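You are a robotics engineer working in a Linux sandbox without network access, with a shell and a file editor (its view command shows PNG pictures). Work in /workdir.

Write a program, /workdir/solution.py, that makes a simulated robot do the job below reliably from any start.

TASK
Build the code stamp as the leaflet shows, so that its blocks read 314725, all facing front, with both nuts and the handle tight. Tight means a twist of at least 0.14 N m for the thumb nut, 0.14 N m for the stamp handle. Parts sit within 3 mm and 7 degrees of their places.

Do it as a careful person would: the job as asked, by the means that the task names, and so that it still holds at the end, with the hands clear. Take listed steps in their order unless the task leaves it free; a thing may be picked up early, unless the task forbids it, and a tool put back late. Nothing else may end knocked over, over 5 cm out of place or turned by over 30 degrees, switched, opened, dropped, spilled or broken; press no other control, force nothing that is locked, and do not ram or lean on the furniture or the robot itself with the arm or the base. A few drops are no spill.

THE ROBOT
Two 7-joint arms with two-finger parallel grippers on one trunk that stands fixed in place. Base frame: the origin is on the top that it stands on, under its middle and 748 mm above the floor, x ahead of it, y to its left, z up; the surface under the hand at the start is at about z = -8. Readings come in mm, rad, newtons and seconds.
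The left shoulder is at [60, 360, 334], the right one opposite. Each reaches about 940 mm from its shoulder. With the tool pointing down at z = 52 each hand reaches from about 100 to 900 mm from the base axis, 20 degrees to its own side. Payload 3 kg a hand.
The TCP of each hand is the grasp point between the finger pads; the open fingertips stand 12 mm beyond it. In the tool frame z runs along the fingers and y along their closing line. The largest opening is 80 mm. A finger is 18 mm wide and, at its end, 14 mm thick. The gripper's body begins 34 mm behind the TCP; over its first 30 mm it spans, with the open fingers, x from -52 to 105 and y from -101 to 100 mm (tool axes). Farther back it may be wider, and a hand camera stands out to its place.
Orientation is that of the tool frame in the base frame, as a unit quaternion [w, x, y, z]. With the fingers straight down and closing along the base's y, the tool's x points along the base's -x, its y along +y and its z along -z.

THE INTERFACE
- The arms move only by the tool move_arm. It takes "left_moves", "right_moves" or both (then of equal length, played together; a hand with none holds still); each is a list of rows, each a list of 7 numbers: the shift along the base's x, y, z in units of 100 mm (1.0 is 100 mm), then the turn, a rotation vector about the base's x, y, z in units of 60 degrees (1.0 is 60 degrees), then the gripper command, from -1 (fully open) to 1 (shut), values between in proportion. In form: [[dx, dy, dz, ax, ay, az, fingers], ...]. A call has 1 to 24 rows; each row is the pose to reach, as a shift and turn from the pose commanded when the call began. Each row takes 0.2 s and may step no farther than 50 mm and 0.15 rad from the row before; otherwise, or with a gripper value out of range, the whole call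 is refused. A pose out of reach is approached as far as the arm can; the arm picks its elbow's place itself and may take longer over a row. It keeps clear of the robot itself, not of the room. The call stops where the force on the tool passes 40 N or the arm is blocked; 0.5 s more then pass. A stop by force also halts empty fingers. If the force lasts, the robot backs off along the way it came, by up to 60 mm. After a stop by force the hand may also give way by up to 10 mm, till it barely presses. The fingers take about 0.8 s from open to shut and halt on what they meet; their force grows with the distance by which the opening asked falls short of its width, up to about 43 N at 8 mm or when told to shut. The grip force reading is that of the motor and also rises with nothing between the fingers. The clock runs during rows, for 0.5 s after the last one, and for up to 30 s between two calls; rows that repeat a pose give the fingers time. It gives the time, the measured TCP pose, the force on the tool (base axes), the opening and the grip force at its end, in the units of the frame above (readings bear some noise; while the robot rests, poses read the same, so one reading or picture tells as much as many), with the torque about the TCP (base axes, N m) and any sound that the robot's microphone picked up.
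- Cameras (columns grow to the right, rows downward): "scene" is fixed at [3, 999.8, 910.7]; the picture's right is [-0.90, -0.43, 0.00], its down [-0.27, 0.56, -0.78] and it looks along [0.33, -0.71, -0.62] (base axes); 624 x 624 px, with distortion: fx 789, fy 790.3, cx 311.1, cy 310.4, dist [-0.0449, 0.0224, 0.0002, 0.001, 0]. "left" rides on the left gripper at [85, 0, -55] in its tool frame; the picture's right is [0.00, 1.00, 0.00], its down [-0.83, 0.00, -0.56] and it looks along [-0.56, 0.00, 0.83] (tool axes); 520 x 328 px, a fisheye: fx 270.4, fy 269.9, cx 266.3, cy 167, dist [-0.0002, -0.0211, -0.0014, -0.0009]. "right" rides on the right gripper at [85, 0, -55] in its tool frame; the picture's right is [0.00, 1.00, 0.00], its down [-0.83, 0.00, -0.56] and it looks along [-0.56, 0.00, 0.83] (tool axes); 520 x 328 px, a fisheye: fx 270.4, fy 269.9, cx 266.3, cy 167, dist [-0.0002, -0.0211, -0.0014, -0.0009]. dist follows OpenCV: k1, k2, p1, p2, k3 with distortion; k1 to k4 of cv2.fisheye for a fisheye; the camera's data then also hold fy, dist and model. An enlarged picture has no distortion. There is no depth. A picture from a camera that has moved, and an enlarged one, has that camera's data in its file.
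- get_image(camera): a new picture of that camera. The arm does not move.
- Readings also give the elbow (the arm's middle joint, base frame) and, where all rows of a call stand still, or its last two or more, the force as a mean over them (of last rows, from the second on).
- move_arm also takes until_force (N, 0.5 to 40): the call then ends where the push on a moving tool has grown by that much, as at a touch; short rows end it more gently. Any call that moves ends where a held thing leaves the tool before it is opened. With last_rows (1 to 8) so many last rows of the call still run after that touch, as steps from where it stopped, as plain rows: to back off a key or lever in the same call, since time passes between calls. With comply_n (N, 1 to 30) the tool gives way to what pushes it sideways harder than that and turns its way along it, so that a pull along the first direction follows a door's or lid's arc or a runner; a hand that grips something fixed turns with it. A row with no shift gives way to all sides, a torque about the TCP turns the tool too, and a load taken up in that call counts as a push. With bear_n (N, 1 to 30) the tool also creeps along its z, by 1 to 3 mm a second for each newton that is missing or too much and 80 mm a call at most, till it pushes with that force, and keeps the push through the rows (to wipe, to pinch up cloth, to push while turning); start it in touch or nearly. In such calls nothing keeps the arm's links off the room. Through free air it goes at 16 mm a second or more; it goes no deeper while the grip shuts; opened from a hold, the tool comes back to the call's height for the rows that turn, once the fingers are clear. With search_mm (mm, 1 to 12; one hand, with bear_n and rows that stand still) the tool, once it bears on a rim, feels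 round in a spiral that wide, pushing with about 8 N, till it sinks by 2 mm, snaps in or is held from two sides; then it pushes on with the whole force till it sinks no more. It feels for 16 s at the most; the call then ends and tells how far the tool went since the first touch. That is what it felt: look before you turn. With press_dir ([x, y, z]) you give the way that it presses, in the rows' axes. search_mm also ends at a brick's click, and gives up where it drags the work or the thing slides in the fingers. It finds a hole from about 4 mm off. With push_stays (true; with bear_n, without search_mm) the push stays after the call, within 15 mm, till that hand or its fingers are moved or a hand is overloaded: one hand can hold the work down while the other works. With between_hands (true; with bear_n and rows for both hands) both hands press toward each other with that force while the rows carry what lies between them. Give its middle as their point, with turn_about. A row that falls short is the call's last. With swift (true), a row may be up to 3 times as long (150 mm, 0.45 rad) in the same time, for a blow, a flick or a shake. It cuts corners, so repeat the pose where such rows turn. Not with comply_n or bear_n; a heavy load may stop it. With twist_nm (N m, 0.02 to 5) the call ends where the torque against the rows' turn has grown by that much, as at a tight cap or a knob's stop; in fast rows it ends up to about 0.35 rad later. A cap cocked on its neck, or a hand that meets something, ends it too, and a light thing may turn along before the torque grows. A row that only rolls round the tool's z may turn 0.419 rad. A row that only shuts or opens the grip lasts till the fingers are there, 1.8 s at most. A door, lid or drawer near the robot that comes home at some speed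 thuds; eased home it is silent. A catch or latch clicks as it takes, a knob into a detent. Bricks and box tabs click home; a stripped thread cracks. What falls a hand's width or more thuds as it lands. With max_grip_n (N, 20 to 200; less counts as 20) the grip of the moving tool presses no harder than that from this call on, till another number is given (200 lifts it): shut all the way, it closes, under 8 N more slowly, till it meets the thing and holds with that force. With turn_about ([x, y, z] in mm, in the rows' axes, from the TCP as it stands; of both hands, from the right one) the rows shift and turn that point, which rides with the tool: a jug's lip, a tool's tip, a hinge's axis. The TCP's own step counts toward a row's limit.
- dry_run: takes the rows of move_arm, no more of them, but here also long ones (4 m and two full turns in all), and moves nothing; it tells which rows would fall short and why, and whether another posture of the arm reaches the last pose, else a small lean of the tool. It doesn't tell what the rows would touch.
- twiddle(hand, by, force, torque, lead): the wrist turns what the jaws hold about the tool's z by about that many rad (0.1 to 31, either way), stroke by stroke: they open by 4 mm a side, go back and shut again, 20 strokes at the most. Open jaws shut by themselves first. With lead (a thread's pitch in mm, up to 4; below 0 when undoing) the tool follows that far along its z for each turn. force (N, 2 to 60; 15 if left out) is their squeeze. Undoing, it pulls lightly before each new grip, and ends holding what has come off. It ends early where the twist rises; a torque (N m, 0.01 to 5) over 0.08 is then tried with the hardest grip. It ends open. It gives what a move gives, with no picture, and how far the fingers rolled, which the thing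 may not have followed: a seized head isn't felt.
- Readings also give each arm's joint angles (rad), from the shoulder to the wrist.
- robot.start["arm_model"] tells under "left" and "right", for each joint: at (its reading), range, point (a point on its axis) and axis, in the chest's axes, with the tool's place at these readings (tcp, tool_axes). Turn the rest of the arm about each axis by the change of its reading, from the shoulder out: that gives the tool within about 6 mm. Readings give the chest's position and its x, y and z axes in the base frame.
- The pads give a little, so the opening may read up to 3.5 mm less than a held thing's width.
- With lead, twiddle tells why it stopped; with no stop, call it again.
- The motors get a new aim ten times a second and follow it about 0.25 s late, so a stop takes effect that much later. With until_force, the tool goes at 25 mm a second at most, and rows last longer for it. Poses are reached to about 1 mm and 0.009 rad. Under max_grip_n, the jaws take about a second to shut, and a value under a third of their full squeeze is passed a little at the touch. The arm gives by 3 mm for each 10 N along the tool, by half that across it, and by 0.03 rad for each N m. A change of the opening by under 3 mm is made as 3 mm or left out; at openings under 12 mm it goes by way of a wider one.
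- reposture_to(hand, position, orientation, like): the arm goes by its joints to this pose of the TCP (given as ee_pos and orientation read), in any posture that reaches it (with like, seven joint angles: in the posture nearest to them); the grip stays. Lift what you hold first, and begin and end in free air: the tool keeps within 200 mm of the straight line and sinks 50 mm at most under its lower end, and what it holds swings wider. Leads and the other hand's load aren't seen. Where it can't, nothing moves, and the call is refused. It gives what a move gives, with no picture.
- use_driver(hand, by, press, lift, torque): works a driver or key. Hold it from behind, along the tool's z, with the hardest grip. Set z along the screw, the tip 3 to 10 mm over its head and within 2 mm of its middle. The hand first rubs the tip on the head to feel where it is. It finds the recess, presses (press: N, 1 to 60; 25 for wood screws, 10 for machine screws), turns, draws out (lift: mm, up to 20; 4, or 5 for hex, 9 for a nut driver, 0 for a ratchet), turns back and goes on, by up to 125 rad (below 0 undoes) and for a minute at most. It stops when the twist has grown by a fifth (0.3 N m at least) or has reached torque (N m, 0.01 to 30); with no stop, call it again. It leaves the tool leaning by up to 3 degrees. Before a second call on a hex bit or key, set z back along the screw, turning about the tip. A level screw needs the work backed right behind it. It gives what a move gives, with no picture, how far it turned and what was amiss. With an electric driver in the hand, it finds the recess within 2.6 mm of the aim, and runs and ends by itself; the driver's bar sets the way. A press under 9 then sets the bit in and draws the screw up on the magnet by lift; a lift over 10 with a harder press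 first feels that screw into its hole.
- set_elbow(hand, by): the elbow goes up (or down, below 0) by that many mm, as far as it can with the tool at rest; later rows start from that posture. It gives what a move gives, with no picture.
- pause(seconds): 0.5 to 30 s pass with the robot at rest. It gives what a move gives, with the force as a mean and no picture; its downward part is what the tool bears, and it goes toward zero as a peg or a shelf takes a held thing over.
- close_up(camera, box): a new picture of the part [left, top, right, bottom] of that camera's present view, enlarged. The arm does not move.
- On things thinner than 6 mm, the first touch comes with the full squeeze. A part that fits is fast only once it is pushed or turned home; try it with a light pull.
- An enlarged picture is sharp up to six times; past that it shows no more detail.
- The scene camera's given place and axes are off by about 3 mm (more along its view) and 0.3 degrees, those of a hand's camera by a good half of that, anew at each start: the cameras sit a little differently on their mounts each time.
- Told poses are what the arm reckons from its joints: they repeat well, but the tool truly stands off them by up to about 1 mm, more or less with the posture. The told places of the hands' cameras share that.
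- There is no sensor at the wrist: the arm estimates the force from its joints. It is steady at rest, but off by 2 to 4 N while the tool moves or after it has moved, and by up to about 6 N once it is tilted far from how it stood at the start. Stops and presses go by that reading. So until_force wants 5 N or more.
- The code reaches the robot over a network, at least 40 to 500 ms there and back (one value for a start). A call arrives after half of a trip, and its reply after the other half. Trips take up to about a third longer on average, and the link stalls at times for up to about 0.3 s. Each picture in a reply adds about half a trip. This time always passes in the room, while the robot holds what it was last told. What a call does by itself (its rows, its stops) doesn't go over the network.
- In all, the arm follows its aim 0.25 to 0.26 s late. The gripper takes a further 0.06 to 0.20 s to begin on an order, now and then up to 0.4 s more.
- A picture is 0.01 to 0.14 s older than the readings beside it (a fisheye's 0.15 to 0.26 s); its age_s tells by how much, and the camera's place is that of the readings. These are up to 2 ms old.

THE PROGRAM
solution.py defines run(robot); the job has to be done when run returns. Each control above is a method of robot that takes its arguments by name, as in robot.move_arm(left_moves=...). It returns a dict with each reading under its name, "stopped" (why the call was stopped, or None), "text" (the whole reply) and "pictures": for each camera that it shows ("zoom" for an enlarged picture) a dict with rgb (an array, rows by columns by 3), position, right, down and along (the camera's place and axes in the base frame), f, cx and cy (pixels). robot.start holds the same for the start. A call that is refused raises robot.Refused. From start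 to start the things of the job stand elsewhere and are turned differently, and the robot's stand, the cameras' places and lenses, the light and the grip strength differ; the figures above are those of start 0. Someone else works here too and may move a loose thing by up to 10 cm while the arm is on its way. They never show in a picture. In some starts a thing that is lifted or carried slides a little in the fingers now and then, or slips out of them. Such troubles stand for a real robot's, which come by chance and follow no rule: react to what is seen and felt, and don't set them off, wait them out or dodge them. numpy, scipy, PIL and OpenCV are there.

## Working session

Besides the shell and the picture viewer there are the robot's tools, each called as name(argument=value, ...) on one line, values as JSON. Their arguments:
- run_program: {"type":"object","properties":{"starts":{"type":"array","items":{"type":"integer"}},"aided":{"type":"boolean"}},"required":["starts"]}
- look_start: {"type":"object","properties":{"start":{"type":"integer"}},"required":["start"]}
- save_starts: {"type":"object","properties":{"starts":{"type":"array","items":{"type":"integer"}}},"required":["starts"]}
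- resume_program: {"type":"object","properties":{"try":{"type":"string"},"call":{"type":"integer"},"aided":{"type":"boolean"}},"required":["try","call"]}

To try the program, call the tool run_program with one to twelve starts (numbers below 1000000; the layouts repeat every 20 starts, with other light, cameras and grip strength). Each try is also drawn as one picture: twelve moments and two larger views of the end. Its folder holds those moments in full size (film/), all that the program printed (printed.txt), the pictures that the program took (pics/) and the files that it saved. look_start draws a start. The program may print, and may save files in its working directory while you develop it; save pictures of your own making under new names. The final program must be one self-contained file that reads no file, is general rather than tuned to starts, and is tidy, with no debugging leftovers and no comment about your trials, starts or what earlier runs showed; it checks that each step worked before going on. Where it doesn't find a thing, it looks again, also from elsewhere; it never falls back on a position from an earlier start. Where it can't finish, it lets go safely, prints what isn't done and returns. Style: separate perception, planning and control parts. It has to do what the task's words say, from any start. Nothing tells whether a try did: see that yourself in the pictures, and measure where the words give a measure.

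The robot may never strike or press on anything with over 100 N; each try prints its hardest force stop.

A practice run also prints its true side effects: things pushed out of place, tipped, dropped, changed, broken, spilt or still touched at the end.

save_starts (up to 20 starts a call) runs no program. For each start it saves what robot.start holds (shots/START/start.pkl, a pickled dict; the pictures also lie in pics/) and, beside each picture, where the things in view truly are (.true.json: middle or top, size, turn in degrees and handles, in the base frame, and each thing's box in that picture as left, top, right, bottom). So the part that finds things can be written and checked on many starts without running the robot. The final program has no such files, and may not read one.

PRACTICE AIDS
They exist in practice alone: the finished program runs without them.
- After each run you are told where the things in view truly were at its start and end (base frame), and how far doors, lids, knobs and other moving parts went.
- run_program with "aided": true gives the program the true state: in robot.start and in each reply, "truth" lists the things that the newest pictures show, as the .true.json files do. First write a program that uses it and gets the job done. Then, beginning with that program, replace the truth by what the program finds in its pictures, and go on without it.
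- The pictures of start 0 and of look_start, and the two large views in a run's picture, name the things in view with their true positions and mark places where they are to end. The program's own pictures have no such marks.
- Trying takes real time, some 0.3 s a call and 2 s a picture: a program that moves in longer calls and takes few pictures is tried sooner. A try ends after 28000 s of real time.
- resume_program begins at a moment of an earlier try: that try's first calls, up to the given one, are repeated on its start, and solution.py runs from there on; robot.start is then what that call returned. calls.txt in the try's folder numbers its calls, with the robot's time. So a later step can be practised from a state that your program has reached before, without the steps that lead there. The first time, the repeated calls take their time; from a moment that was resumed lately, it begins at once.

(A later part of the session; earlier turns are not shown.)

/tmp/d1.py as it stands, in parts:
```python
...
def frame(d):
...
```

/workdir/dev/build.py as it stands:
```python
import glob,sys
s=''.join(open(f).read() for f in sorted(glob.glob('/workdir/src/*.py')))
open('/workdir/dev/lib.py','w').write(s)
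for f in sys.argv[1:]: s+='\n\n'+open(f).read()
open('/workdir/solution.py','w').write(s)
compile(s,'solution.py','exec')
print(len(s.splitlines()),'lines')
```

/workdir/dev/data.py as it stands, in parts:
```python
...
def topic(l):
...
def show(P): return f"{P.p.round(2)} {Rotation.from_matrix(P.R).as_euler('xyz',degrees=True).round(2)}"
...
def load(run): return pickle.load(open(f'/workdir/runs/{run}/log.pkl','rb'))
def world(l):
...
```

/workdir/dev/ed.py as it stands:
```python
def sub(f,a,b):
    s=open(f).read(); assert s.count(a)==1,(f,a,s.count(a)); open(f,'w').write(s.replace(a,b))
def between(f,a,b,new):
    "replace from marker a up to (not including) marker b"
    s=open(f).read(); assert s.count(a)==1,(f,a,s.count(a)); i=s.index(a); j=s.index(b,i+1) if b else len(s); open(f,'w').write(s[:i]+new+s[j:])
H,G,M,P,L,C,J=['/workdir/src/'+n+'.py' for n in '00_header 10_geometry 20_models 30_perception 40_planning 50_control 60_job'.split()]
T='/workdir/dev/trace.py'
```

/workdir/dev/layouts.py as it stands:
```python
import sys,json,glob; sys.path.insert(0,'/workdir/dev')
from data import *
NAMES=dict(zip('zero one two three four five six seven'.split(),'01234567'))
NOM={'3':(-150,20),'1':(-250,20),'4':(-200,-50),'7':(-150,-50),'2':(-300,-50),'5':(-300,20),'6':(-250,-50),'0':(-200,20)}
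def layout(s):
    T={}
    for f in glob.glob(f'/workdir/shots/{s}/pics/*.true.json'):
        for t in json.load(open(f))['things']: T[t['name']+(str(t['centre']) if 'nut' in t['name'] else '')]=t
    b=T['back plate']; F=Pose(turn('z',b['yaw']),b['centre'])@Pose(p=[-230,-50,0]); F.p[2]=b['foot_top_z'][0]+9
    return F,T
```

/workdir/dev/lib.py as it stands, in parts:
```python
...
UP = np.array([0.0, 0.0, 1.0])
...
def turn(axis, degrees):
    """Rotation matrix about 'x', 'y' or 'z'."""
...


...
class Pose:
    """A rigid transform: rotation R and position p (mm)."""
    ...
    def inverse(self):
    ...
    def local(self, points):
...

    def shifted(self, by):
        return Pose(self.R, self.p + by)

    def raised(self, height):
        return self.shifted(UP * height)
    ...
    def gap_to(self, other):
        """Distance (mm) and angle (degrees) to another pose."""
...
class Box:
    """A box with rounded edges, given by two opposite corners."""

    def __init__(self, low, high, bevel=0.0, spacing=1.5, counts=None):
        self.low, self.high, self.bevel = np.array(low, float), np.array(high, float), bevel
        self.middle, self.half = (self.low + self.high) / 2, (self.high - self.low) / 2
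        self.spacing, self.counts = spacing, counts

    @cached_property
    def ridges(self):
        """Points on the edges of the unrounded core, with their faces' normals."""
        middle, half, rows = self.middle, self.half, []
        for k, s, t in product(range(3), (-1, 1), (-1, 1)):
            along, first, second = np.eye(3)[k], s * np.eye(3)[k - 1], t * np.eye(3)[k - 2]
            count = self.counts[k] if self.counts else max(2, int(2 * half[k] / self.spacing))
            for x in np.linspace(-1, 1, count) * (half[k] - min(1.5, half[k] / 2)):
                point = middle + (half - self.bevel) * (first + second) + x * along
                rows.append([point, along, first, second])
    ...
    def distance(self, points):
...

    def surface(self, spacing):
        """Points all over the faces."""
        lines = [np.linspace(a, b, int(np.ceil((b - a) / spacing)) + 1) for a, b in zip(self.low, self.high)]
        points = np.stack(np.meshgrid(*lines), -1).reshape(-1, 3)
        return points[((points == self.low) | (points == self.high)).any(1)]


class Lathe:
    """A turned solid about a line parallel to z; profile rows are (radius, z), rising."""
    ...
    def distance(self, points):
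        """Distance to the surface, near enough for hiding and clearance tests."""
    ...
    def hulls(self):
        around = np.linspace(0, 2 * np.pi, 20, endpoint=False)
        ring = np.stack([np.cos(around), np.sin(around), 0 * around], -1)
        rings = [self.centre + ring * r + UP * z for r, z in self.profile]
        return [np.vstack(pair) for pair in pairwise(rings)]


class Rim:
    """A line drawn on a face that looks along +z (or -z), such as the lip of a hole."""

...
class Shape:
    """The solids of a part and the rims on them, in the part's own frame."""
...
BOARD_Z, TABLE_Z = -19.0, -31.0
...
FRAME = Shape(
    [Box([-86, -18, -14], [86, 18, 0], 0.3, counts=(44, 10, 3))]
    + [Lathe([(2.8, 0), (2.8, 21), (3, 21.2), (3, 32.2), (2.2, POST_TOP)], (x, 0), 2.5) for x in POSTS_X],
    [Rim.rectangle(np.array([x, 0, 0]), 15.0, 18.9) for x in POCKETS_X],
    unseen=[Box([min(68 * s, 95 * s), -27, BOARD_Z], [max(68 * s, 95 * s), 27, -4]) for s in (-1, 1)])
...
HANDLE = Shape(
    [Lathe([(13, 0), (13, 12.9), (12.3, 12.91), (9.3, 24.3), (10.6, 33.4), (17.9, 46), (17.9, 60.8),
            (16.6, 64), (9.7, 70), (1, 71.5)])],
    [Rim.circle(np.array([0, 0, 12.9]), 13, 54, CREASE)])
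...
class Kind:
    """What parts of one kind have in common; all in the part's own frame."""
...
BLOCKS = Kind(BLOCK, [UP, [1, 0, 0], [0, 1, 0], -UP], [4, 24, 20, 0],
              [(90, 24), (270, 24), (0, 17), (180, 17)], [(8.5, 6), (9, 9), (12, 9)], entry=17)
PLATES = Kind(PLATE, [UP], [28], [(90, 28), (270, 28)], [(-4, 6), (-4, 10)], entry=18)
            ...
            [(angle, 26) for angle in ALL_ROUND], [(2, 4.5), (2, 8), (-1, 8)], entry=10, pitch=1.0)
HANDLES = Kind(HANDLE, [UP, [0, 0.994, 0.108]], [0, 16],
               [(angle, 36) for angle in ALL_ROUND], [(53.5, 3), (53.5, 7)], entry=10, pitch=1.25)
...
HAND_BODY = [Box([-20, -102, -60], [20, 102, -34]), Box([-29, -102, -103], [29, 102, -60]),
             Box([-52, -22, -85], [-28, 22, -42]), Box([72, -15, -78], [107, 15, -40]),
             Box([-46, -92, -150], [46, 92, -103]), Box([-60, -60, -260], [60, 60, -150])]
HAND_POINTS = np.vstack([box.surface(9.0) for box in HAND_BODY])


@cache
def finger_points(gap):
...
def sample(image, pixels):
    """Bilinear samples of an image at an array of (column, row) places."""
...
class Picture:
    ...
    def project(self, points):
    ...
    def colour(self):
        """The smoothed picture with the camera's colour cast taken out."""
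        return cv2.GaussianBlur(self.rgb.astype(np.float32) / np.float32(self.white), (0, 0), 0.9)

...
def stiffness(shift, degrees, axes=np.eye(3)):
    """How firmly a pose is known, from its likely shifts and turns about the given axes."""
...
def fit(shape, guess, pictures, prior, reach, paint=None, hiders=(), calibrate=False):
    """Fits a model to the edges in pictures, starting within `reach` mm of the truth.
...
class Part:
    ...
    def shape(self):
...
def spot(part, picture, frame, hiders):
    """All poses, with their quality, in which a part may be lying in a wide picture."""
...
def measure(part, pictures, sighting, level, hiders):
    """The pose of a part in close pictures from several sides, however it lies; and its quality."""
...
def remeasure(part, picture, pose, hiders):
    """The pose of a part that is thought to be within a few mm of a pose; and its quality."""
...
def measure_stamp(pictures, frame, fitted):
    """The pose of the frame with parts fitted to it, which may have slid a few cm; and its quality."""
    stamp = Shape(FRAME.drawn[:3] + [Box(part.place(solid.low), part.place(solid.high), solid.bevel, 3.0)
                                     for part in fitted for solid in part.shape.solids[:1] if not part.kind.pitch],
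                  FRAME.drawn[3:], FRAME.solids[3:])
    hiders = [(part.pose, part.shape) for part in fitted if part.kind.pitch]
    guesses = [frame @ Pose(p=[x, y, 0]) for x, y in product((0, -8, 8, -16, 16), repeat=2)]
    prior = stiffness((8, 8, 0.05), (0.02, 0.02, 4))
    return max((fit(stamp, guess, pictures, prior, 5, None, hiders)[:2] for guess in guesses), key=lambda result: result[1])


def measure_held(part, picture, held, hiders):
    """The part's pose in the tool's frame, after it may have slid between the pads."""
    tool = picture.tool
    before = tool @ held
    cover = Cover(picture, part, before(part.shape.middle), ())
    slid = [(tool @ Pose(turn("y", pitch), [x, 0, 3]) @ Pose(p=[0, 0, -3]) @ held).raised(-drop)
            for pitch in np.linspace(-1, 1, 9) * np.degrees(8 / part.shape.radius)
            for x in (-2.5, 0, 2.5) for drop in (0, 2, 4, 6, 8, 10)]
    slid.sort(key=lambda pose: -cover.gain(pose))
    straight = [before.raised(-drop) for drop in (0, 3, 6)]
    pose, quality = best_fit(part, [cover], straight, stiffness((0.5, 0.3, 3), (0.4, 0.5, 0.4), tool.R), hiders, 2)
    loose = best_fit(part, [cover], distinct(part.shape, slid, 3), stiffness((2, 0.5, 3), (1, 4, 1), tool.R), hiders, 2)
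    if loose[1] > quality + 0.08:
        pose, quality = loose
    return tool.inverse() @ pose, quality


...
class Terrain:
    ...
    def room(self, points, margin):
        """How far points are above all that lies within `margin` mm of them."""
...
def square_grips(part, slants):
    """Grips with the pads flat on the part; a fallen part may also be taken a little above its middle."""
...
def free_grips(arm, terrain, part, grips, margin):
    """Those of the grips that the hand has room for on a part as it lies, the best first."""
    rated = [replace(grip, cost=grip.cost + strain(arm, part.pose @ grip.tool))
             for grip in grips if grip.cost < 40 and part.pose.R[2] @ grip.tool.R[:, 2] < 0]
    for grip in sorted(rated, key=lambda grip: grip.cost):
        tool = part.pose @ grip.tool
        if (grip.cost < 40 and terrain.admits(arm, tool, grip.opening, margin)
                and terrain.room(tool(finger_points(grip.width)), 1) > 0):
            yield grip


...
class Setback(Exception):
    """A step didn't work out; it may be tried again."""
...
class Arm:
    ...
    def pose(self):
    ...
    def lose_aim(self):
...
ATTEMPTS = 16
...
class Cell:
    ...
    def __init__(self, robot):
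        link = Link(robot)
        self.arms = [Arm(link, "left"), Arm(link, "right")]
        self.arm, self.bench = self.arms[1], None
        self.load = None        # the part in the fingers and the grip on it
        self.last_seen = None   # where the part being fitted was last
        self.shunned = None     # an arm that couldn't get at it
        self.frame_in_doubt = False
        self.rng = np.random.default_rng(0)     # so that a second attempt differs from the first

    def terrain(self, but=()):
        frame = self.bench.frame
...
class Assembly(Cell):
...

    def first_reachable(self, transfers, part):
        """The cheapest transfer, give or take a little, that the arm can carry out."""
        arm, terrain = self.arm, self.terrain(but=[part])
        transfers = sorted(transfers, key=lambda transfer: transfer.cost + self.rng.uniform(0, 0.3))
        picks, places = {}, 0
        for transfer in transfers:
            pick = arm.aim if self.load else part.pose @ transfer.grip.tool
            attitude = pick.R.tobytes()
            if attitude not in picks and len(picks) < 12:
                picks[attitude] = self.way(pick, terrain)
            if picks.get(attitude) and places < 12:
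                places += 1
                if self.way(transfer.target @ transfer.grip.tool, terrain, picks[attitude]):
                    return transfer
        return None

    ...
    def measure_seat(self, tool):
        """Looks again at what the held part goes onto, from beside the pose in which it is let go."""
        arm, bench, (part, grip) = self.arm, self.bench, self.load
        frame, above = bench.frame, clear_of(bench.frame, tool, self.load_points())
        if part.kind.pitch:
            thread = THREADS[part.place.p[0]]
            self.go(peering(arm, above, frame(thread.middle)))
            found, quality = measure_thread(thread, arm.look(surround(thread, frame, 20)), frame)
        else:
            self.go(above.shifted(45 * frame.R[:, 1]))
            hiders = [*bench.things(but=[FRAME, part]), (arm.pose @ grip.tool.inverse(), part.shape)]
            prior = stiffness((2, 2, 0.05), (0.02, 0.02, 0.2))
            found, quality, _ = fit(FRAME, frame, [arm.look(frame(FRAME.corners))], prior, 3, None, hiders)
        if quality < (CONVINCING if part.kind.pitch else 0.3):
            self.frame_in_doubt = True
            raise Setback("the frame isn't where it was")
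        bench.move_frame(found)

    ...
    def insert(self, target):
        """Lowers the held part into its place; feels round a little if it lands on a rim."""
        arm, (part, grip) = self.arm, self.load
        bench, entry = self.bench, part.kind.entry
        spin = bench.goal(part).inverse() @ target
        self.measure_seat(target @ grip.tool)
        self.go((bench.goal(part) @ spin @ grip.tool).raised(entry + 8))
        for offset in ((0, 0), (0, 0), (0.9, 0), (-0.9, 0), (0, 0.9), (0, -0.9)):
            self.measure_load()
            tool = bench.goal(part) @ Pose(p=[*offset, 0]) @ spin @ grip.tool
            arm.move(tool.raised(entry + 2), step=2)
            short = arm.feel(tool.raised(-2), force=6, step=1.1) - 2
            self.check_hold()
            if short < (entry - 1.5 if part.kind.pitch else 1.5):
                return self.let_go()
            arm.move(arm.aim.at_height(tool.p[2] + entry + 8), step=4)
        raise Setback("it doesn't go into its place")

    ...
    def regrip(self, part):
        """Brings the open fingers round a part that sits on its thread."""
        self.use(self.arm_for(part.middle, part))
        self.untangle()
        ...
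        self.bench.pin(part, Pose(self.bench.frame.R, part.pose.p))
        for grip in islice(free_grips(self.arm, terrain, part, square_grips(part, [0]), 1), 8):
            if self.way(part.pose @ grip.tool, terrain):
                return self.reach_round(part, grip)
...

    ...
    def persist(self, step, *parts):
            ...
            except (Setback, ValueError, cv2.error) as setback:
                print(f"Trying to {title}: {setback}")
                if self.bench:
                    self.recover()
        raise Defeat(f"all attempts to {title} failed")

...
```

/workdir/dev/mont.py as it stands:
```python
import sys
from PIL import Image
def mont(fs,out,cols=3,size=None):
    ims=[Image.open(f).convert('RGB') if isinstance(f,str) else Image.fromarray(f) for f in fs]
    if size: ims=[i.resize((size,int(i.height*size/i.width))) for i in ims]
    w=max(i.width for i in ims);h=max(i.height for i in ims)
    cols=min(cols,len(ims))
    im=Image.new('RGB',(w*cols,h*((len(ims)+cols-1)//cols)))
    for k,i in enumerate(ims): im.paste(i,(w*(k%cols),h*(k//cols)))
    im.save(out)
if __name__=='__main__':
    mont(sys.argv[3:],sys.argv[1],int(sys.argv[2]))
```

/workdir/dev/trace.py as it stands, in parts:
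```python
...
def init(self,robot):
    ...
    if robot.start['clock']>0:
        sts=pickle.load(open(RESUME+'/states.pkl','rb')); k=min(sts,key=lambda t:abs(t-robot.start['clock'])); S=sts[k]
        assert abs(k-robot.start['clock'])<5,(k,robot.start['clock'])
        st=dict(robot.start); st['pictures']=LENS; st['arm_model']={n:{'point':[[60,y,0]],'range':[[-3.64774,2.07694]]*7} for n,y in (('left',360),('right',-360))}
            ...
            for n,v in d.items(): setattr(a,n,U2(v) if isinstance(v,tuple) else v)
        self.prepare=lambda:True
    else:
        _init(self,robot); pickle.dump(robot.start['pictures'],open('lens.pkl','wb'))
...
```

View /tmp/a.png

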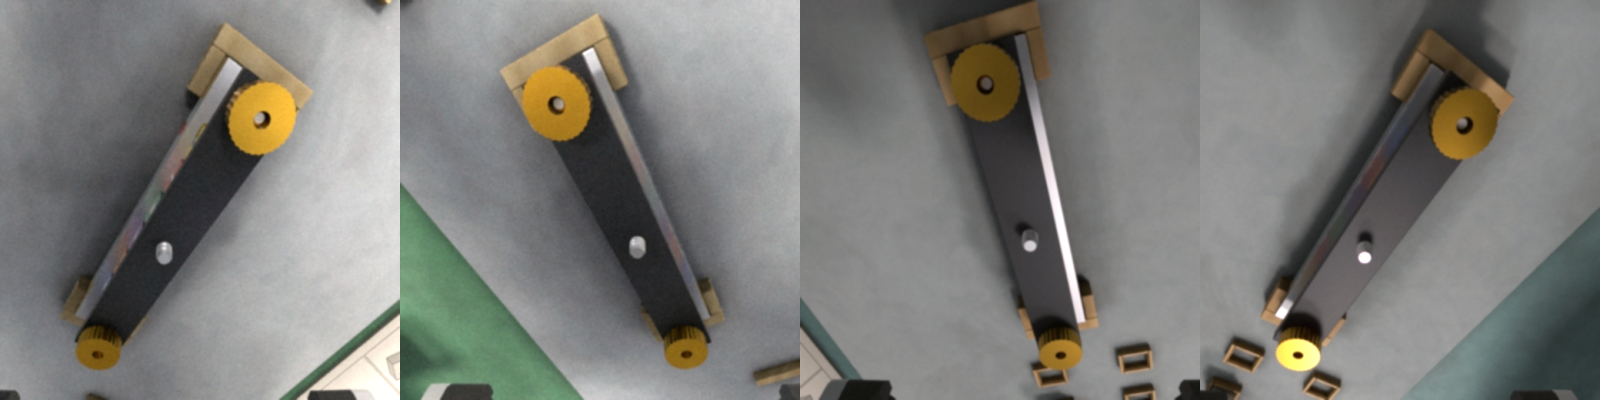

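```bash
cd /workdir && python3 dev/build.py >/dev/null; cat > dev/st.py <<'E'
import sys,time; sys.path.insert(0,'dev')
from data import *
from multiprocessing import Pool
cv2.setNumThreads(1)
def shifted(s,by):
    if isinstance(s,Box): return Box(s.low+by,s.high+by,s.bevel,3.0)
    return Lathe(s.profile+[0,by[2]],s.centre[:2]+by[:2],s.spacing)
def one(a):
    run,i=a; L=load(run); F,parts,things=world(L[i]); pics=[topic(L[i-1]),topic(L[i])]
    fitted=[parts[n] for n in L[i]['fitted']]
    out=[]
    stamp=Shape(FRAME.drawn[:3]+[shifted(s,F.local(p.pose.p)) for p in fitted for s in p.shape.solids[:1+(p.kind is PLATES)]],FRAME.drawn[3:],FRAME.solids[3:])
    t=time.process_time()
    G=F@Pose(turn('z',1.5),[4,4,0])
    guesses=[G@Pose(p=[x,y,0]) for x,y in product((0,-8,8,-16,16),repeat=2)]
    prior=stiffness((8,8,.05),(.02,.02,4))
    R=sorted([fit(stamp,g,pics,prior,5)[:2] for g in guesses],key=lambda r:-r[1])
    good=[r for r in R if F.gap_to(r[0])[0]<2.5]; bad=[r for r in R if F.gap_to(r[0])[0]>=2.5]
    return f"{run[9:]} {i} n={len(good)} best {good and show(F.inverse()@good[0][0])} q{good and round(good[0][1],2)} | bad q{bad[0][1]:.2f} {F.local(bad[0][0].p).round()} {time.process_time()-t:.0f}s"
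A=[('046_start'+s,i) for s,i in (('1003',95),('1006',99),('1012',100),('1015',95),('1019',101),('1020',98),('1028',151),('1041',96),('1054',128),('19',103),('1006',34),('1041',34))]
with Pool(6) as p:
    for r in p.imap(one,A): print(r)
E
nproc; OMP_NUM_THREADS=1 OPENBLAS_NUM_THREADS=1 timeout 550 python3 dev/st.py
```

```text
2
1003 95 n=3 best [-0.18 -0.16 -0.1 ] [ 0.01 -0.   -0.27] q0.64 | bad q0.48 [11. -1.  0.] 44s
1006 99 n=4 best [ 0.07 -0.33 -0.15] [ 0.    0.02 -0.35] q0.63 | bad q0.52 [ -6. -12.  -0.] 44s
1012 100 n=4 best [ 0.19  0.23 -0.08] [-0.01  0.01 -0.28] q0.81 | bad q0.52 [12.  0.  0.] 44s
1015 95 n=4 best [ 0.72 -0.56 -0.08] [-0.   -0.01 -0.48] q0.79 | bad q0.55 [11. -1. -0.] 44s
1019 101 n=4 best [-0.31 -0.32 -0.06] [-0.01  0.02 -0.5 ] q0.83 | bad q0.66 [-11.   0.  -0.] 44s
1020 98 n=4 best [ 0.28 -0.4   0.04] [-0.   -0.01 -0.33] q0.86 | bad q0.67 [-11.  -0.   0.] 44s
1028 151 n=4 best [ 0.32 -0.66 -0.07] [-0.01 -0.01 -0.44] q0.79 | bad q0.57 [10. -1.  0.] 45s
1041 96 n=4 best [-0.24 -0.91 -0.14] [-0.    0.01 -0.29] q0.86 | bad q0.61 [-11.  -1.   0.] 48s
1054 128 n=3 best [-0.09 -0.68 -0.13] [-0.    0.01 -0.53] q0.73 | bad q0.61 [-11.  -1.  -0.] 48s
19 103 n=4 best [-0.22 -0.89 -0.06] [-0.   -0.   -0.43] q0.88 | bad q0.60 [-11.  -1.  -0.] 43s
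1006 34 n=4 best [0.43 0.26 0.01] [ 0.   -0.    0.07] q0.91 | bad q0.65 [20.  0.  0.] 15s
1041 34 n=4 best [-0.31  0.07 -0.04] [-0.  0.  0.] q0.87 | bad q0.68 [20.  0. -0.] 15s
```

```bash
cd /workdir && grep -n "SETBACK\|=====" runs/046_start1054/trace.txt | cut -c1-90 | head -30; grep -h "#6[2-9] " runs/046_start1054/trace.txt | sed 's/  */ /g' | cut -c1-150; python3 - <<'E'
import sys; sys.path.insert(0,'dev')
from data import *
L=load('046_start1054')
for i in range(62,72):
    p=topic(L[i]); F,parts,things=world(L[i]); q=parts[L[i]['part']]
    if q.pose is None: continue
    pts=q.pose([[x,y,7.5] for x,y in ((8,0),(-8,0),(0,8),(0,-8))]); px=p.project(pts)
    print(i,L[i]['tag'],p.white.round(2),[tuple(int(v) for v in c) for c in sample(p.rgb,px)],sample(p.hsv,px)[:,:2].round(1).tolist()[0], np.median(p.grey).round())
E
```

```text
14:[82|137s] ===== 1 install block 3
23:[119|203s] ===== 2 install block 1
33:[160|268s] ===== 3 install block 4
42:[197|325s] ===== 4 install block 7
53:[247|412s] ===== 5 install block 2
62:[284|470s] ===== 6 install block 5
78:[330|540s] ===== 7 install back plate
88:[374|613s] ===== 8 install left thumb nut
93:[394|639s] SETBACK it isn't where it was
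99:[419|672s] SETBACK it isn't where it was
105:[444|706s] SETBACK it isn't where it was
111:[469|740s] SETBACK it isn't where it was
117:[494|774s] SETBACK it isn't where it was
123:[519|807s] SETBACK it isn't where it was
129:[544|840s] SETBACK it isn't where it was
135:[569|875s] SETBACK it isn't where it was
153:[622|1110s] ===== 9 install right thumb nut
171:[674|1332s] ===== 10 tighten right thumb nut
178:[693|1399s] ===== 11 tighten left thumb nut
190:[728|1514s] ===== 12 tighten right thumb nut
196:[745|1541s] ===== 13 tighten left thumb nut
202:[762|1563s] ===== 14 install handle
218:[816|1757s] ===== 15 tighten handle
[368|600s] measure_held#62 d[ 0. -0.5 0. ][-0. -0.3 0. ] q0.78 gap27.4 1.1s
[374|613s] remeasure#63 [ 0.9 0.4 22.6][ -0.1 0. -180. ] d[-0.2 -0.3 -0.3] q0.86 0.2s
[379|619s] survey #64 [219. -41.] b nut[219 -41 -12]t0 b nut[159 -40 -13]t0 andle[296 -40 15]t2 2.8s
[387|631s] measure#66 left thumb nut [219.6 -40.2 -11.3][ -0. -0.1 134.3] q0.75 0.7s
[394|639s] remeasure#67 [219.5 -40.5 -11.3][ 0.1 -0.4 134.2] d[-0.3 0.1 -0. ] q0.26 0.1s
[404|653s] survey #68 [220. -40.] b nut[220 -40 -11]t0 b nut[159 -40 -13]t0 andle[296 -40 15]t2 3.2s
63 confirm [1.25 0.93 0.82] [(83, 62, 56), (32, 22, 18), (36, 24, 22), (32, 22, 21)] [219.5, 0.10000000149011612] 74.0
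64 survey [1.25 0.93 0.82] [(127, 79, 22), (134, 82, 21), (134, 82, 22), (123, 74, 19)] [45.900001525878906, 0.699999988079071] 81.0
65 inspect [1.25 0.93 0.82] [(101, 61, 16), (88, 51, 12), (88, 53, 15), (104, 62, 17)] [47.400001525878906, 0.699999988079071] 94.0
66 inspect [1.25 0.93 0.82] [(237, 150, 46), (254, 222, 83), (253, 201, 69), (253, 172, 61)] [47.20000076293945, 0.699999988079071] 120.0
67 reach_round [1.25 0.93 0.82] [(252, 226, 105), (255, 229, 106), (253, 230, 120), (253, 221, 98)] [82.5999984741211, 1.100000023841858] 113.0
68 survey [1.25 0.93 0.82] [(124, 77, 23), (124, 75, 17), (128, 80, 21), (118, 73, 14)] [46.099998474121094, 0.699999988079071] 76.0
69 inspect [1.25 0.93 0.82] [(97, 60, 15), (127, 76, 21), (88, 53, 13), (121, 72, 19)] [44.900001525878906, 0.800000011920929] 92.0
70 inspect [1.25 0.93 0.82] [(248, 158, 53), (254, 209, 82), (255, 223, 104), (229, 144, 45)] [47.0, 0.699999988079071] 108.0
71 reach_round [1.25 0.93 0.82] [(255, 218, 88), (254, 227, 103), (253, 237, 121), (254, 211, 79)] [75.30000305175781, 0.8999999761581421] 111.0
```

```bash
cd /workdir && PYTHONPATH=dev python3 - <<'E'
from ed import *
# solids can be shifted
sub(G,'''    def surface(self, spacing):''','''    def shifted(self, by):
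        return Box(self.low + by, self.high + by, self.bevel, self.spacing, self.counts)

    def surface(self, spacing):''')
sub(G,'''        return [np.vstack(pair) for pair in pairwise(rings)]
''','''        return [np.vstack(pair) for pair in pairwise(rings)]

    def shifted(self, by):
        return Lathe(self.profile + [0, by[2]], (self.centre + by)[:2], self.spacing)
''')
between(P,'''    stamp = Shape(FRAME.drawn[:3] + [Box''','''def measure_held''','''    solids = [solid.shifted(frame.local(part.pose.p)) for part in fitted
              for solid in part.shape.solids[:1 if part.kind is BLOCKS else None]]
    stamp = Shape(FRAME.drawn[:3] + solids, FRAME.drawn[3:], FRAME.solids[3:])
    guesses = [frame @ Pose(p=[x, y, 0]) for x, y in product((0, -8, 8, -16, 16), repeat=2)]
    prior = stiffness((8, 8, 0.05), (0.02, 0.02, 4))
    return max((fit(stamp, guess, pictures, prior, 5)[:2] for guess in guesses), key=lambda result: result[1])


''')
between(P,'''        """The smoothed picture with the camera's colour cast''','''    @cached_property
    def grey''','''        """The smoothed picture without the camera's colour cast; red that glare has clipped is made up for."""
        red, green, blue = cv2.split(self.rgb / np.float32(self.white))
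        red = np.where(self.rgb[..., 0] > 248, np.maximum(red, green + (green - blue) / 3), red)
        return cv2.GaussianBlur(cv2.merge([red, green, blue]), (0, 0), 0.9)

''')
sub(M,'''HANDLES = Kind(HANDLE, [UP, [0, 0.994, 0.108]], [0, 16],''','''HANDLES = Kind(HANDLE, [UP, [0, 0.994, 0.108], -UP], [0, 16, 0],''')
sub(M,'''HAND_POINTS = np.vstack([box.surface(9.0) for box in HAND_BODY])
''','''HAND_POINTS = np.vstack([box.surface(9.0) for box in HAND_BODY])
PALM_POINTS = HAND_POINTS[np.linalg.norm(HAND_POINTS, axis=1) < 70]
''')
sub(L,'''                and terrain.room(tool(finger_points(grip.width)), 1) > 0):''','''                and terrain.room(tool(finger_points(grip.width)), 1) > 0
                and part.shape.distance(grip.tool(PALM_POINTS)).min() > 3):''')
sub(J,'''        self.rng = np.random.default_rng(0)     # so that a second attempt differs from the first
''','''        self.rng = np.random.default_rng(0)     # so that a second attempt differs from the first
        self.whim = np.zeros(3)                 # the side of a part that this attempt would rather not grip from
''')
sub(J,'''        transfers = sorted(transfers, key=lambda transfer: transfer.cost + self.rng.uniform(0, 0.3))
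''','''        transfers = sorted(transfers, key=lambda transfer: transfer.cost + self.bias(transfer.grip))
''')
sub(J,'''    def first_reachable(self, transfers, part):''','''    def bias(self, grip):
        return self.whim @ grip.tool.R[:, 0] + self.rng.uniform(0, 0.3)

    def first_reachable(self, transfers, part):''')
sub(J,'''        for grip in islice(free_grips(self.arm, terrain, part, square_grips(part, [0]), 1), 8):
''','''        grips = [replace(grip, cost=grip.cost + self.whim @ grip.tool.R[:, 0]) for grip in square_grips(part, [0])]
        for grip in islice(free_grips(self.arm, terrain, part, grips, 1), 8):
''')
sub(J,'''        self.shunned = None
        for _ in range(ATTEMPTS):''','''        self.shunned, self.whim = None, np.zeros(3)
        for _ in range(ATTEMPTS):''')
sub(J,'''                print(f"Trying to {title}: {setback}")
''','''                print(f"Trying to {title}: {setback}")
                self.whim = self.rng.uniform(-0.5, 0.5, 3)
''')
sub(J,'''        raise Setback("it doesn't go into its place")''','''        self.frame_in_doubt = True
        raise Setback("it doesn't go into its place")''')
E
python3 dev/build.py; cat dev/mc.py; python3 - <<'E'
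import sys; sys.path.insert(0,'/workdir/dev')
from data import *
print(len(PALM_POINTS))
L=load('046_start1054')
for i in (67,71,75,79):
    p=topic(L[i]); F,parts,things=world(L[i]); q=parts[L[i]['part']]
    r=remeasure(q,p,q.pose,things(q.name)); print(i,L[i]['tag'],(r[0].p-q.pose.p).round(1),round(r[1],2),p.colour.dtype)
L=load('046_start1015')
for i in (109,112,120,140):
    F,parts,things=world(L[i]); q=parts['handle']
    r=measure(q,[topic(L[i-1]),topic(L[i])],q.pose,F([0,0,BOARD_Z])[2],things(q.name)); print(i,show(F.inverse()@r[0]),round(r[1],2))
for i in (96,102,105,107,110,118,142):
    F,parts,things=world(L[i]); q=parts['handle']
    print(i,[(F.local(P(q.shape.middle)).round(),round(P.tilt),round(s,2)) for P,s in spot(q,topic(L[i]),F,things('handle')) if s>.2])
E
```

```text
2229 lines
import sys,time,os; os.environ['OPENBLAS_NUM_THREADS']='1'; sys.path.insert(0,'dev')
from layouts import *
cv2.setNumThreads(1)
class A: 
    def __init__(s,side): s.sense=-1 if side=='left' else 1; s.shoulder=np.array([60,-360*s.sense,334.]); s.side=side
def bench(s):
    F,T=layout(s); b=Bench(F); P={p.name:p for p in b.parts}
    for d,uv in NOM.items(): b.pin(P['block '+d],F@Pose(p=[*uv,-3]))
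    b.pin(P['back plate'],F@Pose(p=[230,50,-1])); b.pin(P['left thumb nut'],F@Pose(p=[160,-42,-11.5])); b.pin(P['right thumb nut'],F@Pose(p=[220,-42,-11.5])); b.pin(P['handle'],F@Pose(p=[295,-42,-19]))
    return b
def cell(s):
    c=Assembly.__new__(Assembly); c.arms=[A('left'),A('right')]; c.arm=c.arms[1]; c.bench=bench(s); c.shunned=None; return c
def solve(c,p):
    out=[]; c.shunned=None; fails=0
    for _ in range(7):
        c.arm=arm=c.arm_for(p.middle,p); t=c.terrain([p])
        for tac,m in TACTICS:
            tr=list(tac(arm,t,p,m))
            if tr: break
        if not tr:
            out.append(arm.side[0]+':none'); c.shunned=arm; fails+=1
            if fails>1: return False,out
            continue
        c.shunned=None; fails=0
        r=min(tr,key=lambda t:t.cost); out.append(f"{arm.side[0]}:{tac.__name__[0].upper()}{m}w{r.grip.width}l{180-(p.pose@r.grip.tool).tilt:.0f}/{180-(r.target@r.grip.tool).tilt:.0f}c{r.cost:.0f}")
        if r.final: return True,out
        T=r.target; ups=[unit(u)*[s,s,1] for u in p.kind.rests for s in (1,-1)]
        if p.kind.pitch: T=tidied(p.kind,T)
        u=max(ups,key=lambda u:T.R[2]@u); R=swing(T.R@u,UP)@T.R; mid=T(p.shape.middle); mid[2]=c.bench.level+resting_height(p.shape,R)
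        c.bench.pin(p,Pose(R,mid-R@p.shape.middle))
    return False,out
def home(s):
    c=cell(s); o=[]
    for p in c.bench.wanted:
        ok,out=solve(c,p); c.bench.fix(p,c.bench.goal(p))
        o.append((p.digit or p.name[0].upper())+(out[0][0] if len(out)==1 and 'F6' in out[0] and 'l0/0' in out[0] else '='+','.join(out)+'!!!'*(not ok)))
    return f"{s} "+' '.join(o)
def rand(seed):
    rng=np.random.default_rng(seed); s=rng.integers(20); c=cell(s); b=c.bench; k=rng.integers(10); p=b.wanted[k]
    for q in b.wanted[:k]: b.fix(q,b.goal(q))
    t=c.terrain([p]); h=b.frame.local(p.middle); face=rng.integers(len(p.kind.rests)); mode=rng.integers(2)
    for _ in range(3000):
        R=turn('z',rng.uniform(0,360) if p.kind is not PLATES else b.frame.yaw+rng.normal(0,20))@swing(unit(p.kind.rests[face]),UP)
        xy=h+turn('z',rng.uniform(0,360))@[rng.uniform(20,100),0,0] if mode else h+(p.place.p+[0,45,0]-h)*rng.uniform()+rng.normal(0,25,3)
        xy[2]=BOARD_Z+resting_height(p.shape,R)-12*(xy[1]<-120 or abs(xy[0])>390)
        P=Pose(R,b.frame(xy)-R@p.shape.middle)
        pts=np.vstack([p.shape.corners]+[so.surface(4.) for so in p.shape.solids if isinstance(so,Box)])
        if t.room(P(pts),1)>-.5: break
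    b.pin(p,P); t0=time.time(); ok,out=solve(c,p)
    return ok,f"{seed} L{s} {p.name} f{face} {xy[:2].round()} ax{wrap(heading(R[:,2])-b.frame.yaw):.0f} y{wrap(P.yaw-b.frame.yaw):.0f} {' '.join(out)} {time.time()-t0:.0f}s",len(out),(p.name.split()[0 if p.digit else -1],int(face))
if __name__=='__main__':
    from multiprocessing import Pool
    if len(sys.argv)<2:
        for l in Pool(2).map(home,range(20)): print(l)
    else:
        res=Pool(2).map(rand,eval(sys.argv[1]),1)
        for ok,l,n,_ in res:
            if not ok or n>3 or len(res)<25: print('ok  ' if ok else 'FAIL',l)
        for key in sorted({r[3] for r in res}): rs=[r for r in res if r[3]==key]; print(key,sum(r[0] for r in rs),'/',len(rs),round(np.mean([r[2] for r in rs]),1),end='; ')
260
67 reach_round [-0.4 -0.1 -0.4] 0.97 float32
71 reach_round [-0.2 -0.2  0. ] 0.97 float32
75 reach_round [-0.1  0.   0. ] 0.97 float32
79 reach_round [-0.3 -0.5 -0.7] 0.96 float32
109 [148.36  79.33  52.59] [169.67  -0.08  75.78] 0.88
112 [148.16  79.24  52.5 ] [169.72  -0.08  76.14] 0.88
120 [148.18  79.    52.66] [169.19  -0.08  76.2 ] 0.76
140 [158.71  76.35  52.06] [179.75  -0.07  70.48] 0.87
96 [(array([287.,  16.,  -3.]), 85, np.float64(0.85))]
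102 [(array([93., 76., 16.]), 1, np.float64(0.81))]
105 [(array([153.,  76.,  17.]), 173, np.float64(0.61))]
107 [(array([158.,  79.,  17.]), 179, np.float64(0.38))]
110 [(array([160.,  95.,  -4.]), 85, np.float64(0.47))]
118 [(array([149.,  85.,   1.]), 78, np.float64(0.48)), (array([-177.,  -46.,   -3.]), 84, np.float64(0.26)), (array([-176.,  -46.,   -3.]), 83, np.float64(0.27))]
142 [(array([159.,  77.,  15.]), 178, np.float64(0.69)), (array([-81., 199.,  17.]), 4, np.float64(0.34)), (array([-76.,  21.,  17.]), 7, np.float64(0.53))]
```

```bash
cd /workdir && (timeout 200 python3 dev/mc.py | cut -c1-170); timeout 370 python3 dev/mc.py '[s for s in range(400) if (lambda r:(r.integers(20),r.integers(10),r.integers(3))[1:]==(9,2))(np.random.default_rng(s))][:12]'
```

```text
0 3r 1r 4r 7r 2r 5=r:F6w24l15/15c2 Bl Ll Rl Hl
1 3r 1r 4r 7r 2r 5r Bl Ll Rl H=l:F6w36l15/15c1
2 3r 1r 4r 7r 2r 5r Bl Ll Rl H=l:F6w36l15/15c1
3 3r 1r 4r 7r 2r 5=r:F6w24l15/15c2 Bl Ll Rl Hl
4 3r 1r 4r 7r 2r 5r Bl Ll R=l:F6w26l15/15c2 H=l:F6w36l15/15c1
5 3r 1r 4r 7r 2=r:F6w24l25/25c2 5r Br Ll Rl Hl
6 3r 1r 4r 7r 2=r:F6w24l15/15c2 5r Bl Ll Rl H=l:F6w36l15/15c1
7 3r 1r 4=r:R4w17l15/15c2,r:F6w24l0/0c0 7r 2=r:R4w17l10/10c4,r:F6w24l0/0c0 5r Bl Lr Rl H=l:F6w36l15/15c1
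8 3r 1r 4r 7r 2=r:R4w17l20/20c4,r:F6w24l0/0c0 5r Bl Ll R=l:F6w26l15/15c2 H=l:F6w36l25/25c1
9 3r 1r 4r 7r 2=r:F6w24l15/15c3 5=r:F6w24l15/15c2 Bl Lr Rl H=l:F6w36l15/15c1
10 3r 1r 4r 7r 2=r:R4w17l10/10c3,r:F6w24l0/0c0 5r Br Ll Rl Hl
11 3r 1r 4r 7r 2r 5r Bl Ll Rl H=l:F6w36l15/15c1
12 3r 1r 4r 7r 2r 5r Bl Ll Rl H=l:F6w36l15/15c1
13 3r 1r 4r 7r 2r 5r Bl Ll Rl H=l:F6w36l15/15c1
14 3r 1r 4r 7r 2=r:F6w24l15/15c2 5r Bl Ll Rl Hl
15 3r 1r 4r 7r 2r 5=r:F6w24l15/15c2 Bl Ll Rl Hl
16 3r 1r 4r 7r 2r 5r Bl Ll Rl H=l:F6w36l25/25c1
17 3r 1r 4r 7r 2=r:F6w24l25/25c2 5r Bl Ll Rl Hl
18 3r 1r 4r 7r 2=r:F6w24l15/15c3 5=r:F6w24l15/15c2 Bl Lr Rl H=l:F6w36l15/15c1
19 3r 1r 4r 7r 2r 5r Bl Ll R=l:F6w26l15/15c2 H=l:F6w36l25/25c1
ok   4 L14 handle f2 [355.  -9.] ax-35 y34 l:R4w36l50/30c5 l:S4w36l1/1c3 l:R4w36l44/40c2 l:F6w36l0/0c0 6s
ok   41 L13 handle f2 [ 336. -120.] ax33 y102 l:S4w36l50/50c6 l:R4w36l55/28c6 l:R4w36l19/65c4 l:F6w36l0/0c0 8s
ok   51 L7 handle f2 [221. -50.] ax79 y149 l:R4w36l50/30c4 l:R4w36l49/35c2 l:F6w36l0/0c0 4s
ok   64 L10 handle f2 [365. -48.] ax7 y76 l:R4w36l50/32c7 l:R4w36l49/35c2 l:F6w36l0/0c0 3s
FAIL 79 L2 handle f2 [31. 41.] ax-4 y66 r:none l:none 18s
ok   98 L6 handle f2 [288. -16.] ax5 y75 l:S4w36l50/50c8 l:R4w36l50/32c6 l:S4w36l21/21c2 l:R4w36l49/35c2 l:F6w36l0/0c0 11s
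ok   101 L6 handle f2 [275. -83.] ax149 y-142 l:R4w36l50/30c5 l:S4w36l21/21c2 l:R4w36l19/65c3 l:F6w36l0/0c0 5s
ok   183 L19 handle f2 [367.  -3.] ax-125 y-55 l:S4w36l50/50c9 l:R4w36l55/28c6 l:R4w36l39/45c2 l:F6w36l0/0c0 8s
ok   197 L18 handle f2 [254. -62.] ax-79 y-9 l:R4w36l50/30c4 l:R4w36l39/45c2 l:F6w36l0/0c0 4s
ok   208 L17 handle f2 [205. -70.] ax47 y117 l:R4w36l50/30c4 l:S4w36l1/1c2 l:R4w36l44/40c2 l:F6w36l0/0c0 6s
ok   218 L11 handle f2 [274. -67.] ax-90 y-20 l:R4w36l55/28c7 l:R4w36l46/40c11 l:F6w36l0/0c0 3s
ok   249 L14 handle f2 [381. -20.] ax-49 y20 l:R4w36l55/28c6 l:S4w36l1/1c2 l:R4w36l44/40c2 l:F6w36l0/0c0 5s
('handle', 2) 11 / 12 3.6; 
```

```bash
cd /workdir && cat /tmp/o.py; cat dev/stress.py | head -50; PYTHONPATH=dev python3 - <<'E'
from ed import *
sub(T,"k=min(sts,key=lambda t:abs(t-robot.start['clock'])); S=sts[k]\n        assert abs(k-robot.start['clock'])<5,(k,robot.start['clock'])","k=max(t for t in sts if t<robot.start['clock']+5); S=sts[k]; late=robot.start['clock']-k>5")
sub(T,"        self.prepare=lambda:True\n","            if late: a.lose_aim()\n        self.prepare=lambda:True\n")
E
printf "MAXSET=8\nRESUME='/workdir/runs/046_start1015'\n" > /tmp/o.py; python3 dev/build.py dev/trace.py /tmp/o.py; sed -n 629,633p runs/046_start1015/calls.txt | cut -c1-100
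```

```text
MAXSET=12
_p3=Assembly.persist
def p3(self,step,*parts):
    if parts and step.__name__=='install' and parts[0].name in ('block 7','handle'): self.frame_in_doubt=True
    return _p3(self,step,*parts)
Assembly.persist=p3
# dev shim (after trace.py): lets parts fall on the way; measures undo torque at the end
DROPS=None; RNG=None; UNDO=True; NDROP=(3,.6,1,.7)
_pick=Assembly.pick
def pick(self,part,grip):
    global DROPS,RNG
    _pick(self,part,grip); b=self.bench; arm=self.arm
    if DROPS is None:
        RNG=np.random.default_rng(int(abs(b.frame.p.sum())*1e4)); W=b.wanted
        DROPS=[W[i] for i in RNG.choice(6,NDROP[0],replace=False)]+[W[6]]*int(RNG.random()<NDROP[1])+[W[RNG.integers(7,9)]]*int(RNG.random()<NDROP[2])+[W[9]]*int(RNG.random()<NDROP[3])
    if part not in DROPS: return
    DROPS.remove(part); h=b.frame.local(arm.aim.p); t=self.terrain()
    for _ in range(40):
        xy=h+(part.place.p+[0,30,0]-h)*RNG.uniform()+RNG.normal(0,30,3)
        if not -95<xy[1]<130 or min(np.linalg.norm(xy[:2]-q) for q in ((-200,20),(-250,-50)))<40: continue
        lean=RNG.choice([-1,1])*RNG.uniform(20,50) if RNG.random()<.7 and part.kind is not PLATES else 0
        P=clear_of(b.frame,Pose(turn('z',RNG.normal(0,25))@arm.aim.R@turn('y',lean),b.frame(xy)),self.load_points())
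        if strain(arm,P)<9 and (path:=self.way(P,t)):
            arm.move(*path,step=25); say('DROP',part.name,xy.round(),round(lean)); arm.set_opening(grip.width+20); arm.link.call('pause',seconds=1.)
            raise Setback('dev drop')
Assembly.pick=pick
_build2=Assembly.build
def build2(self):
    _build2(self)
    if not UNDO: return
    for part in self.bench.wanted[:6:-1]:
        try: self.regrip(part)
        except Setback as e: say('UNDO',part.name,e); self.shunned=None; self.back_off(); continue
        arm=self.arm; op=arm.opening; arm.set_opening(0); arm.link.call('pause',seconds=.5); out=[arm.read('ft_torque')[2]]
        for k in range(7):
            arm.follow([arm.aim@Pose(turn('z',-1.5))]); out.append(arm.read('ft_torque')[2])
        say('UNDO',part.name,np.round(out,2),'gf',arm.read('finger_force'))
        arm.turn_against(FINAL_TORQUE); arm.set_opening(op)
        arm.follow([arm.aim@Pose(turn('z',-1.5))]); a=arm.read('ft_torque')[2]; arm.follow([arm.aim@Pose(turn('z',-1.5))]); say('UNDO free',a,arm.read('ft_torque')[2]); self.back_off()
Assembly.build=build2
2358 lines
629 1313.8 s move_arm
630 1314.9 s pause
631 1315.0 s close_up
632 1319.8 s move_arm
633 1320.2 s dry_run
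```

resume_program(try="046_start1015", call=631)

```text
start 1015: the program ran to its end; ended at 1599 s after 141 calls; force stops 0; side effects: none; picture: runs/047_start1015/film.png
truly, at the start (base frame, mm): number one block middle [386.0, 321.0, 23.0], turned -101.0 degrees; number two block middle [326.0, 383.0, 23.0], turned -101.0 degrees; number three block middle [367.0, 223.0, 23.0], turned -101.0 degrees; number four block middle [307.0, 285.0, 23.0], turned -101.0 degrees; number five block middle [395.0, 370.0, 23.0], turned -101.0 degrees; number seven block middle [298.0, 236.0, 23.0], turned -101.0 degrees; back plate middle [325.0, -156.0, 26.0], turned -101.0 degrees; thumb nut middle [249.0, -70.0, 14.0], turned -101.0 degrees; thumb nut middle [238.0, -129.0, 14.0], turned -101.0 degrees; stamp handle middle [281.0, -205.0, 23.0], turned -12.0 degrees; leaflet middle [613.0, 23.0, 127.0], turned -101.0 degrees; red t-shirt middle [499.0, 562.0, 31.0], its own corners (two of the hem, then the upper outer ends) [[434.0, 581.0, 0.0], [493.0, 563.0, 0.0], [516.0, 467.0, 2.0], [455.0, 634.0, 0.0]], the middle of its top edge [595.0, 520.0, 0.0], 19% lying open; returns basket middle [506.0, 552.0, 27.0], turned -101.0 degrees; stamp frame middle [319.0, 79.0, 35.0], turned -101.0 degrees; stamp kit board middle [348.0, 73.0, 9.0], turned -101.0 degrees; number six block middle [317.0, 334.0, 23.0], turned -101.0 degrees
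truly, at the end (base frame, mm): number one block middle [324.0, 108.0, 25.0], turned -101.0 degrees; number two block middle [313.0, 49.0, 25.0], turned -101.0 degrees; number three block middle [328.0, 128.0, 25.0], turned -101.0 degrees; number four block middle [320.0, 88.0, 25.0], turned -102.0 degrees; number five block middle [309.0, 29.0, 25.0], turned -101.0 degrees; number seven block middle [317.0, 69.0, 25.0], turned -101.0 degrees; back plate middle [319.0, 78.0, 50.0], turned -102.0 degrees; thumb nut middle [333.0, 152.0, 56.0], turned 98.0 degrees; thumb nut middle [304.0, 6.0, 56.0], turned 88.0 degrees; stamp handle middle [319.0, 78.0, 84.0], turned -62.0 degrees
The stamp is built and reads 314725.
```

```bash
cd /workdir && cp -r src bak/src_047 && grep -e SETBACK -e " plan " -e "measure#" -e STATIC runs/047_start1015/trace.txt | sed 's/  */ /g' | cut -c1-150
```

```text
[584|1338s] measure#2 handle [150.3 77.4 52.9][169.6 -0.1 75.7] q0.89 0.9s
[586|1338s] plan left j[0.6 0.4] final=False cost2.3 w36+0 pick-115.0,[ 0. 44. -0.] place-90.0,[ 0. -25. -0.] target[85.5 68.3 9. ][ 99.9 -0.1 100.9] 
[591|1346s] remeasure#3 [150.9 77.1 52. ][169.8 -0.2 75.7] d[-0.4 -0.5 -0.8] q0.95 0.1s
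[615|1382s] measure#7 handle [80. 67.5 -6.4][ 83.3 -0.1 100.1] q0.70 1.3s
[617|1382s] plan left j[0.3 0.6] final=False cost1.7 w36+0 pick-91.0,[ 0. 48. 0.] place-90.0,[ 0. -35. -0.] target[ 60. 75. -19.][ 0.1 -0.1 100.9] 1.1
[622|1390s] remeasure#8 [80.5 67.5 -6.2][ 84. -0. 100.4] d[-0. -0.4 0.1] q0.75 0.2s
[650|1432s] measure#12 handle [ 60.9 75.3 -18. ][ -0. -0.1 149.3] q0.88 1.7s
[652|1432s] plan left j[0.4 0.4] final=True cost0.0 w36+0 pick-87.0,[-0. 0. -0.] place-86.0,[-0. -0. -0.] target[ 0. 0. 23.][ 0. 0. 150.] 0.8s
[657|1439s] remeasure#13 [ 61. 75.6 -18.1][ 0.2 -0.6 149.4] d[ 0.2 -0.1 -0.1] q0.89 0.2s
[682|1559s] remeasure#19 [ 0.7 -0.5 23.8][ 0.3 -0.1 149.9] d[-0.1 -0.3 -0.5] q0.81 0.3s
[688|1565s] remeasure#20 [ 0.5 -0.1 24. ][0.2 0.4 0.3] d[-0.2 -0.5 0.2] q0.75 0.2s
[697|1588s] STATIC <0.23>
```

View /workdir/runs/047_start1015/film.png

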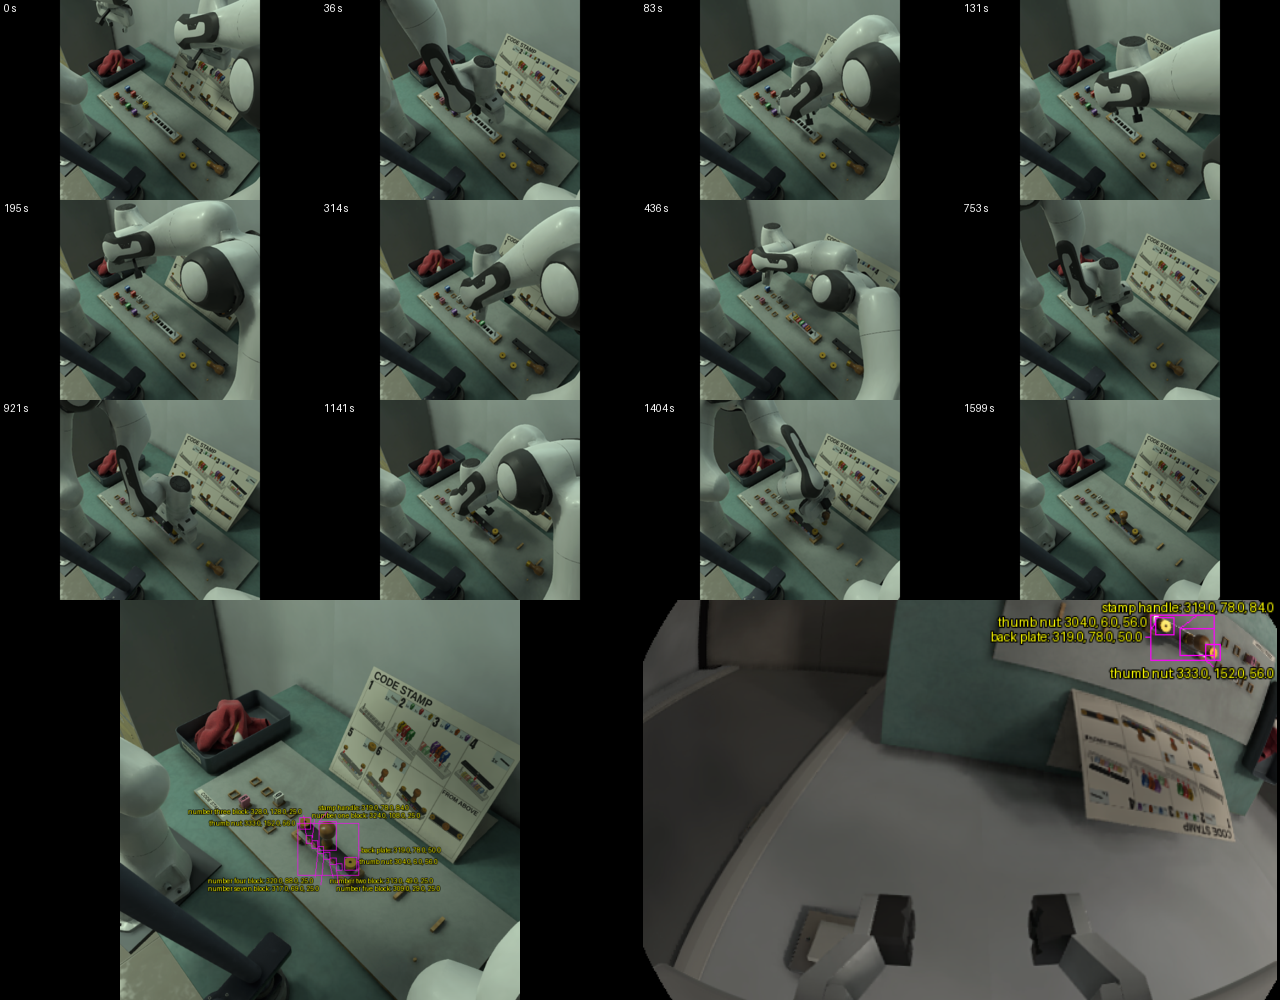

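```bash
cd /workdir && printf "MAXSET=14\n" > /tmp/o.py; python3 dev/build.py dev/trace.py /tmp/o.py
```

```text
2357 lines
```

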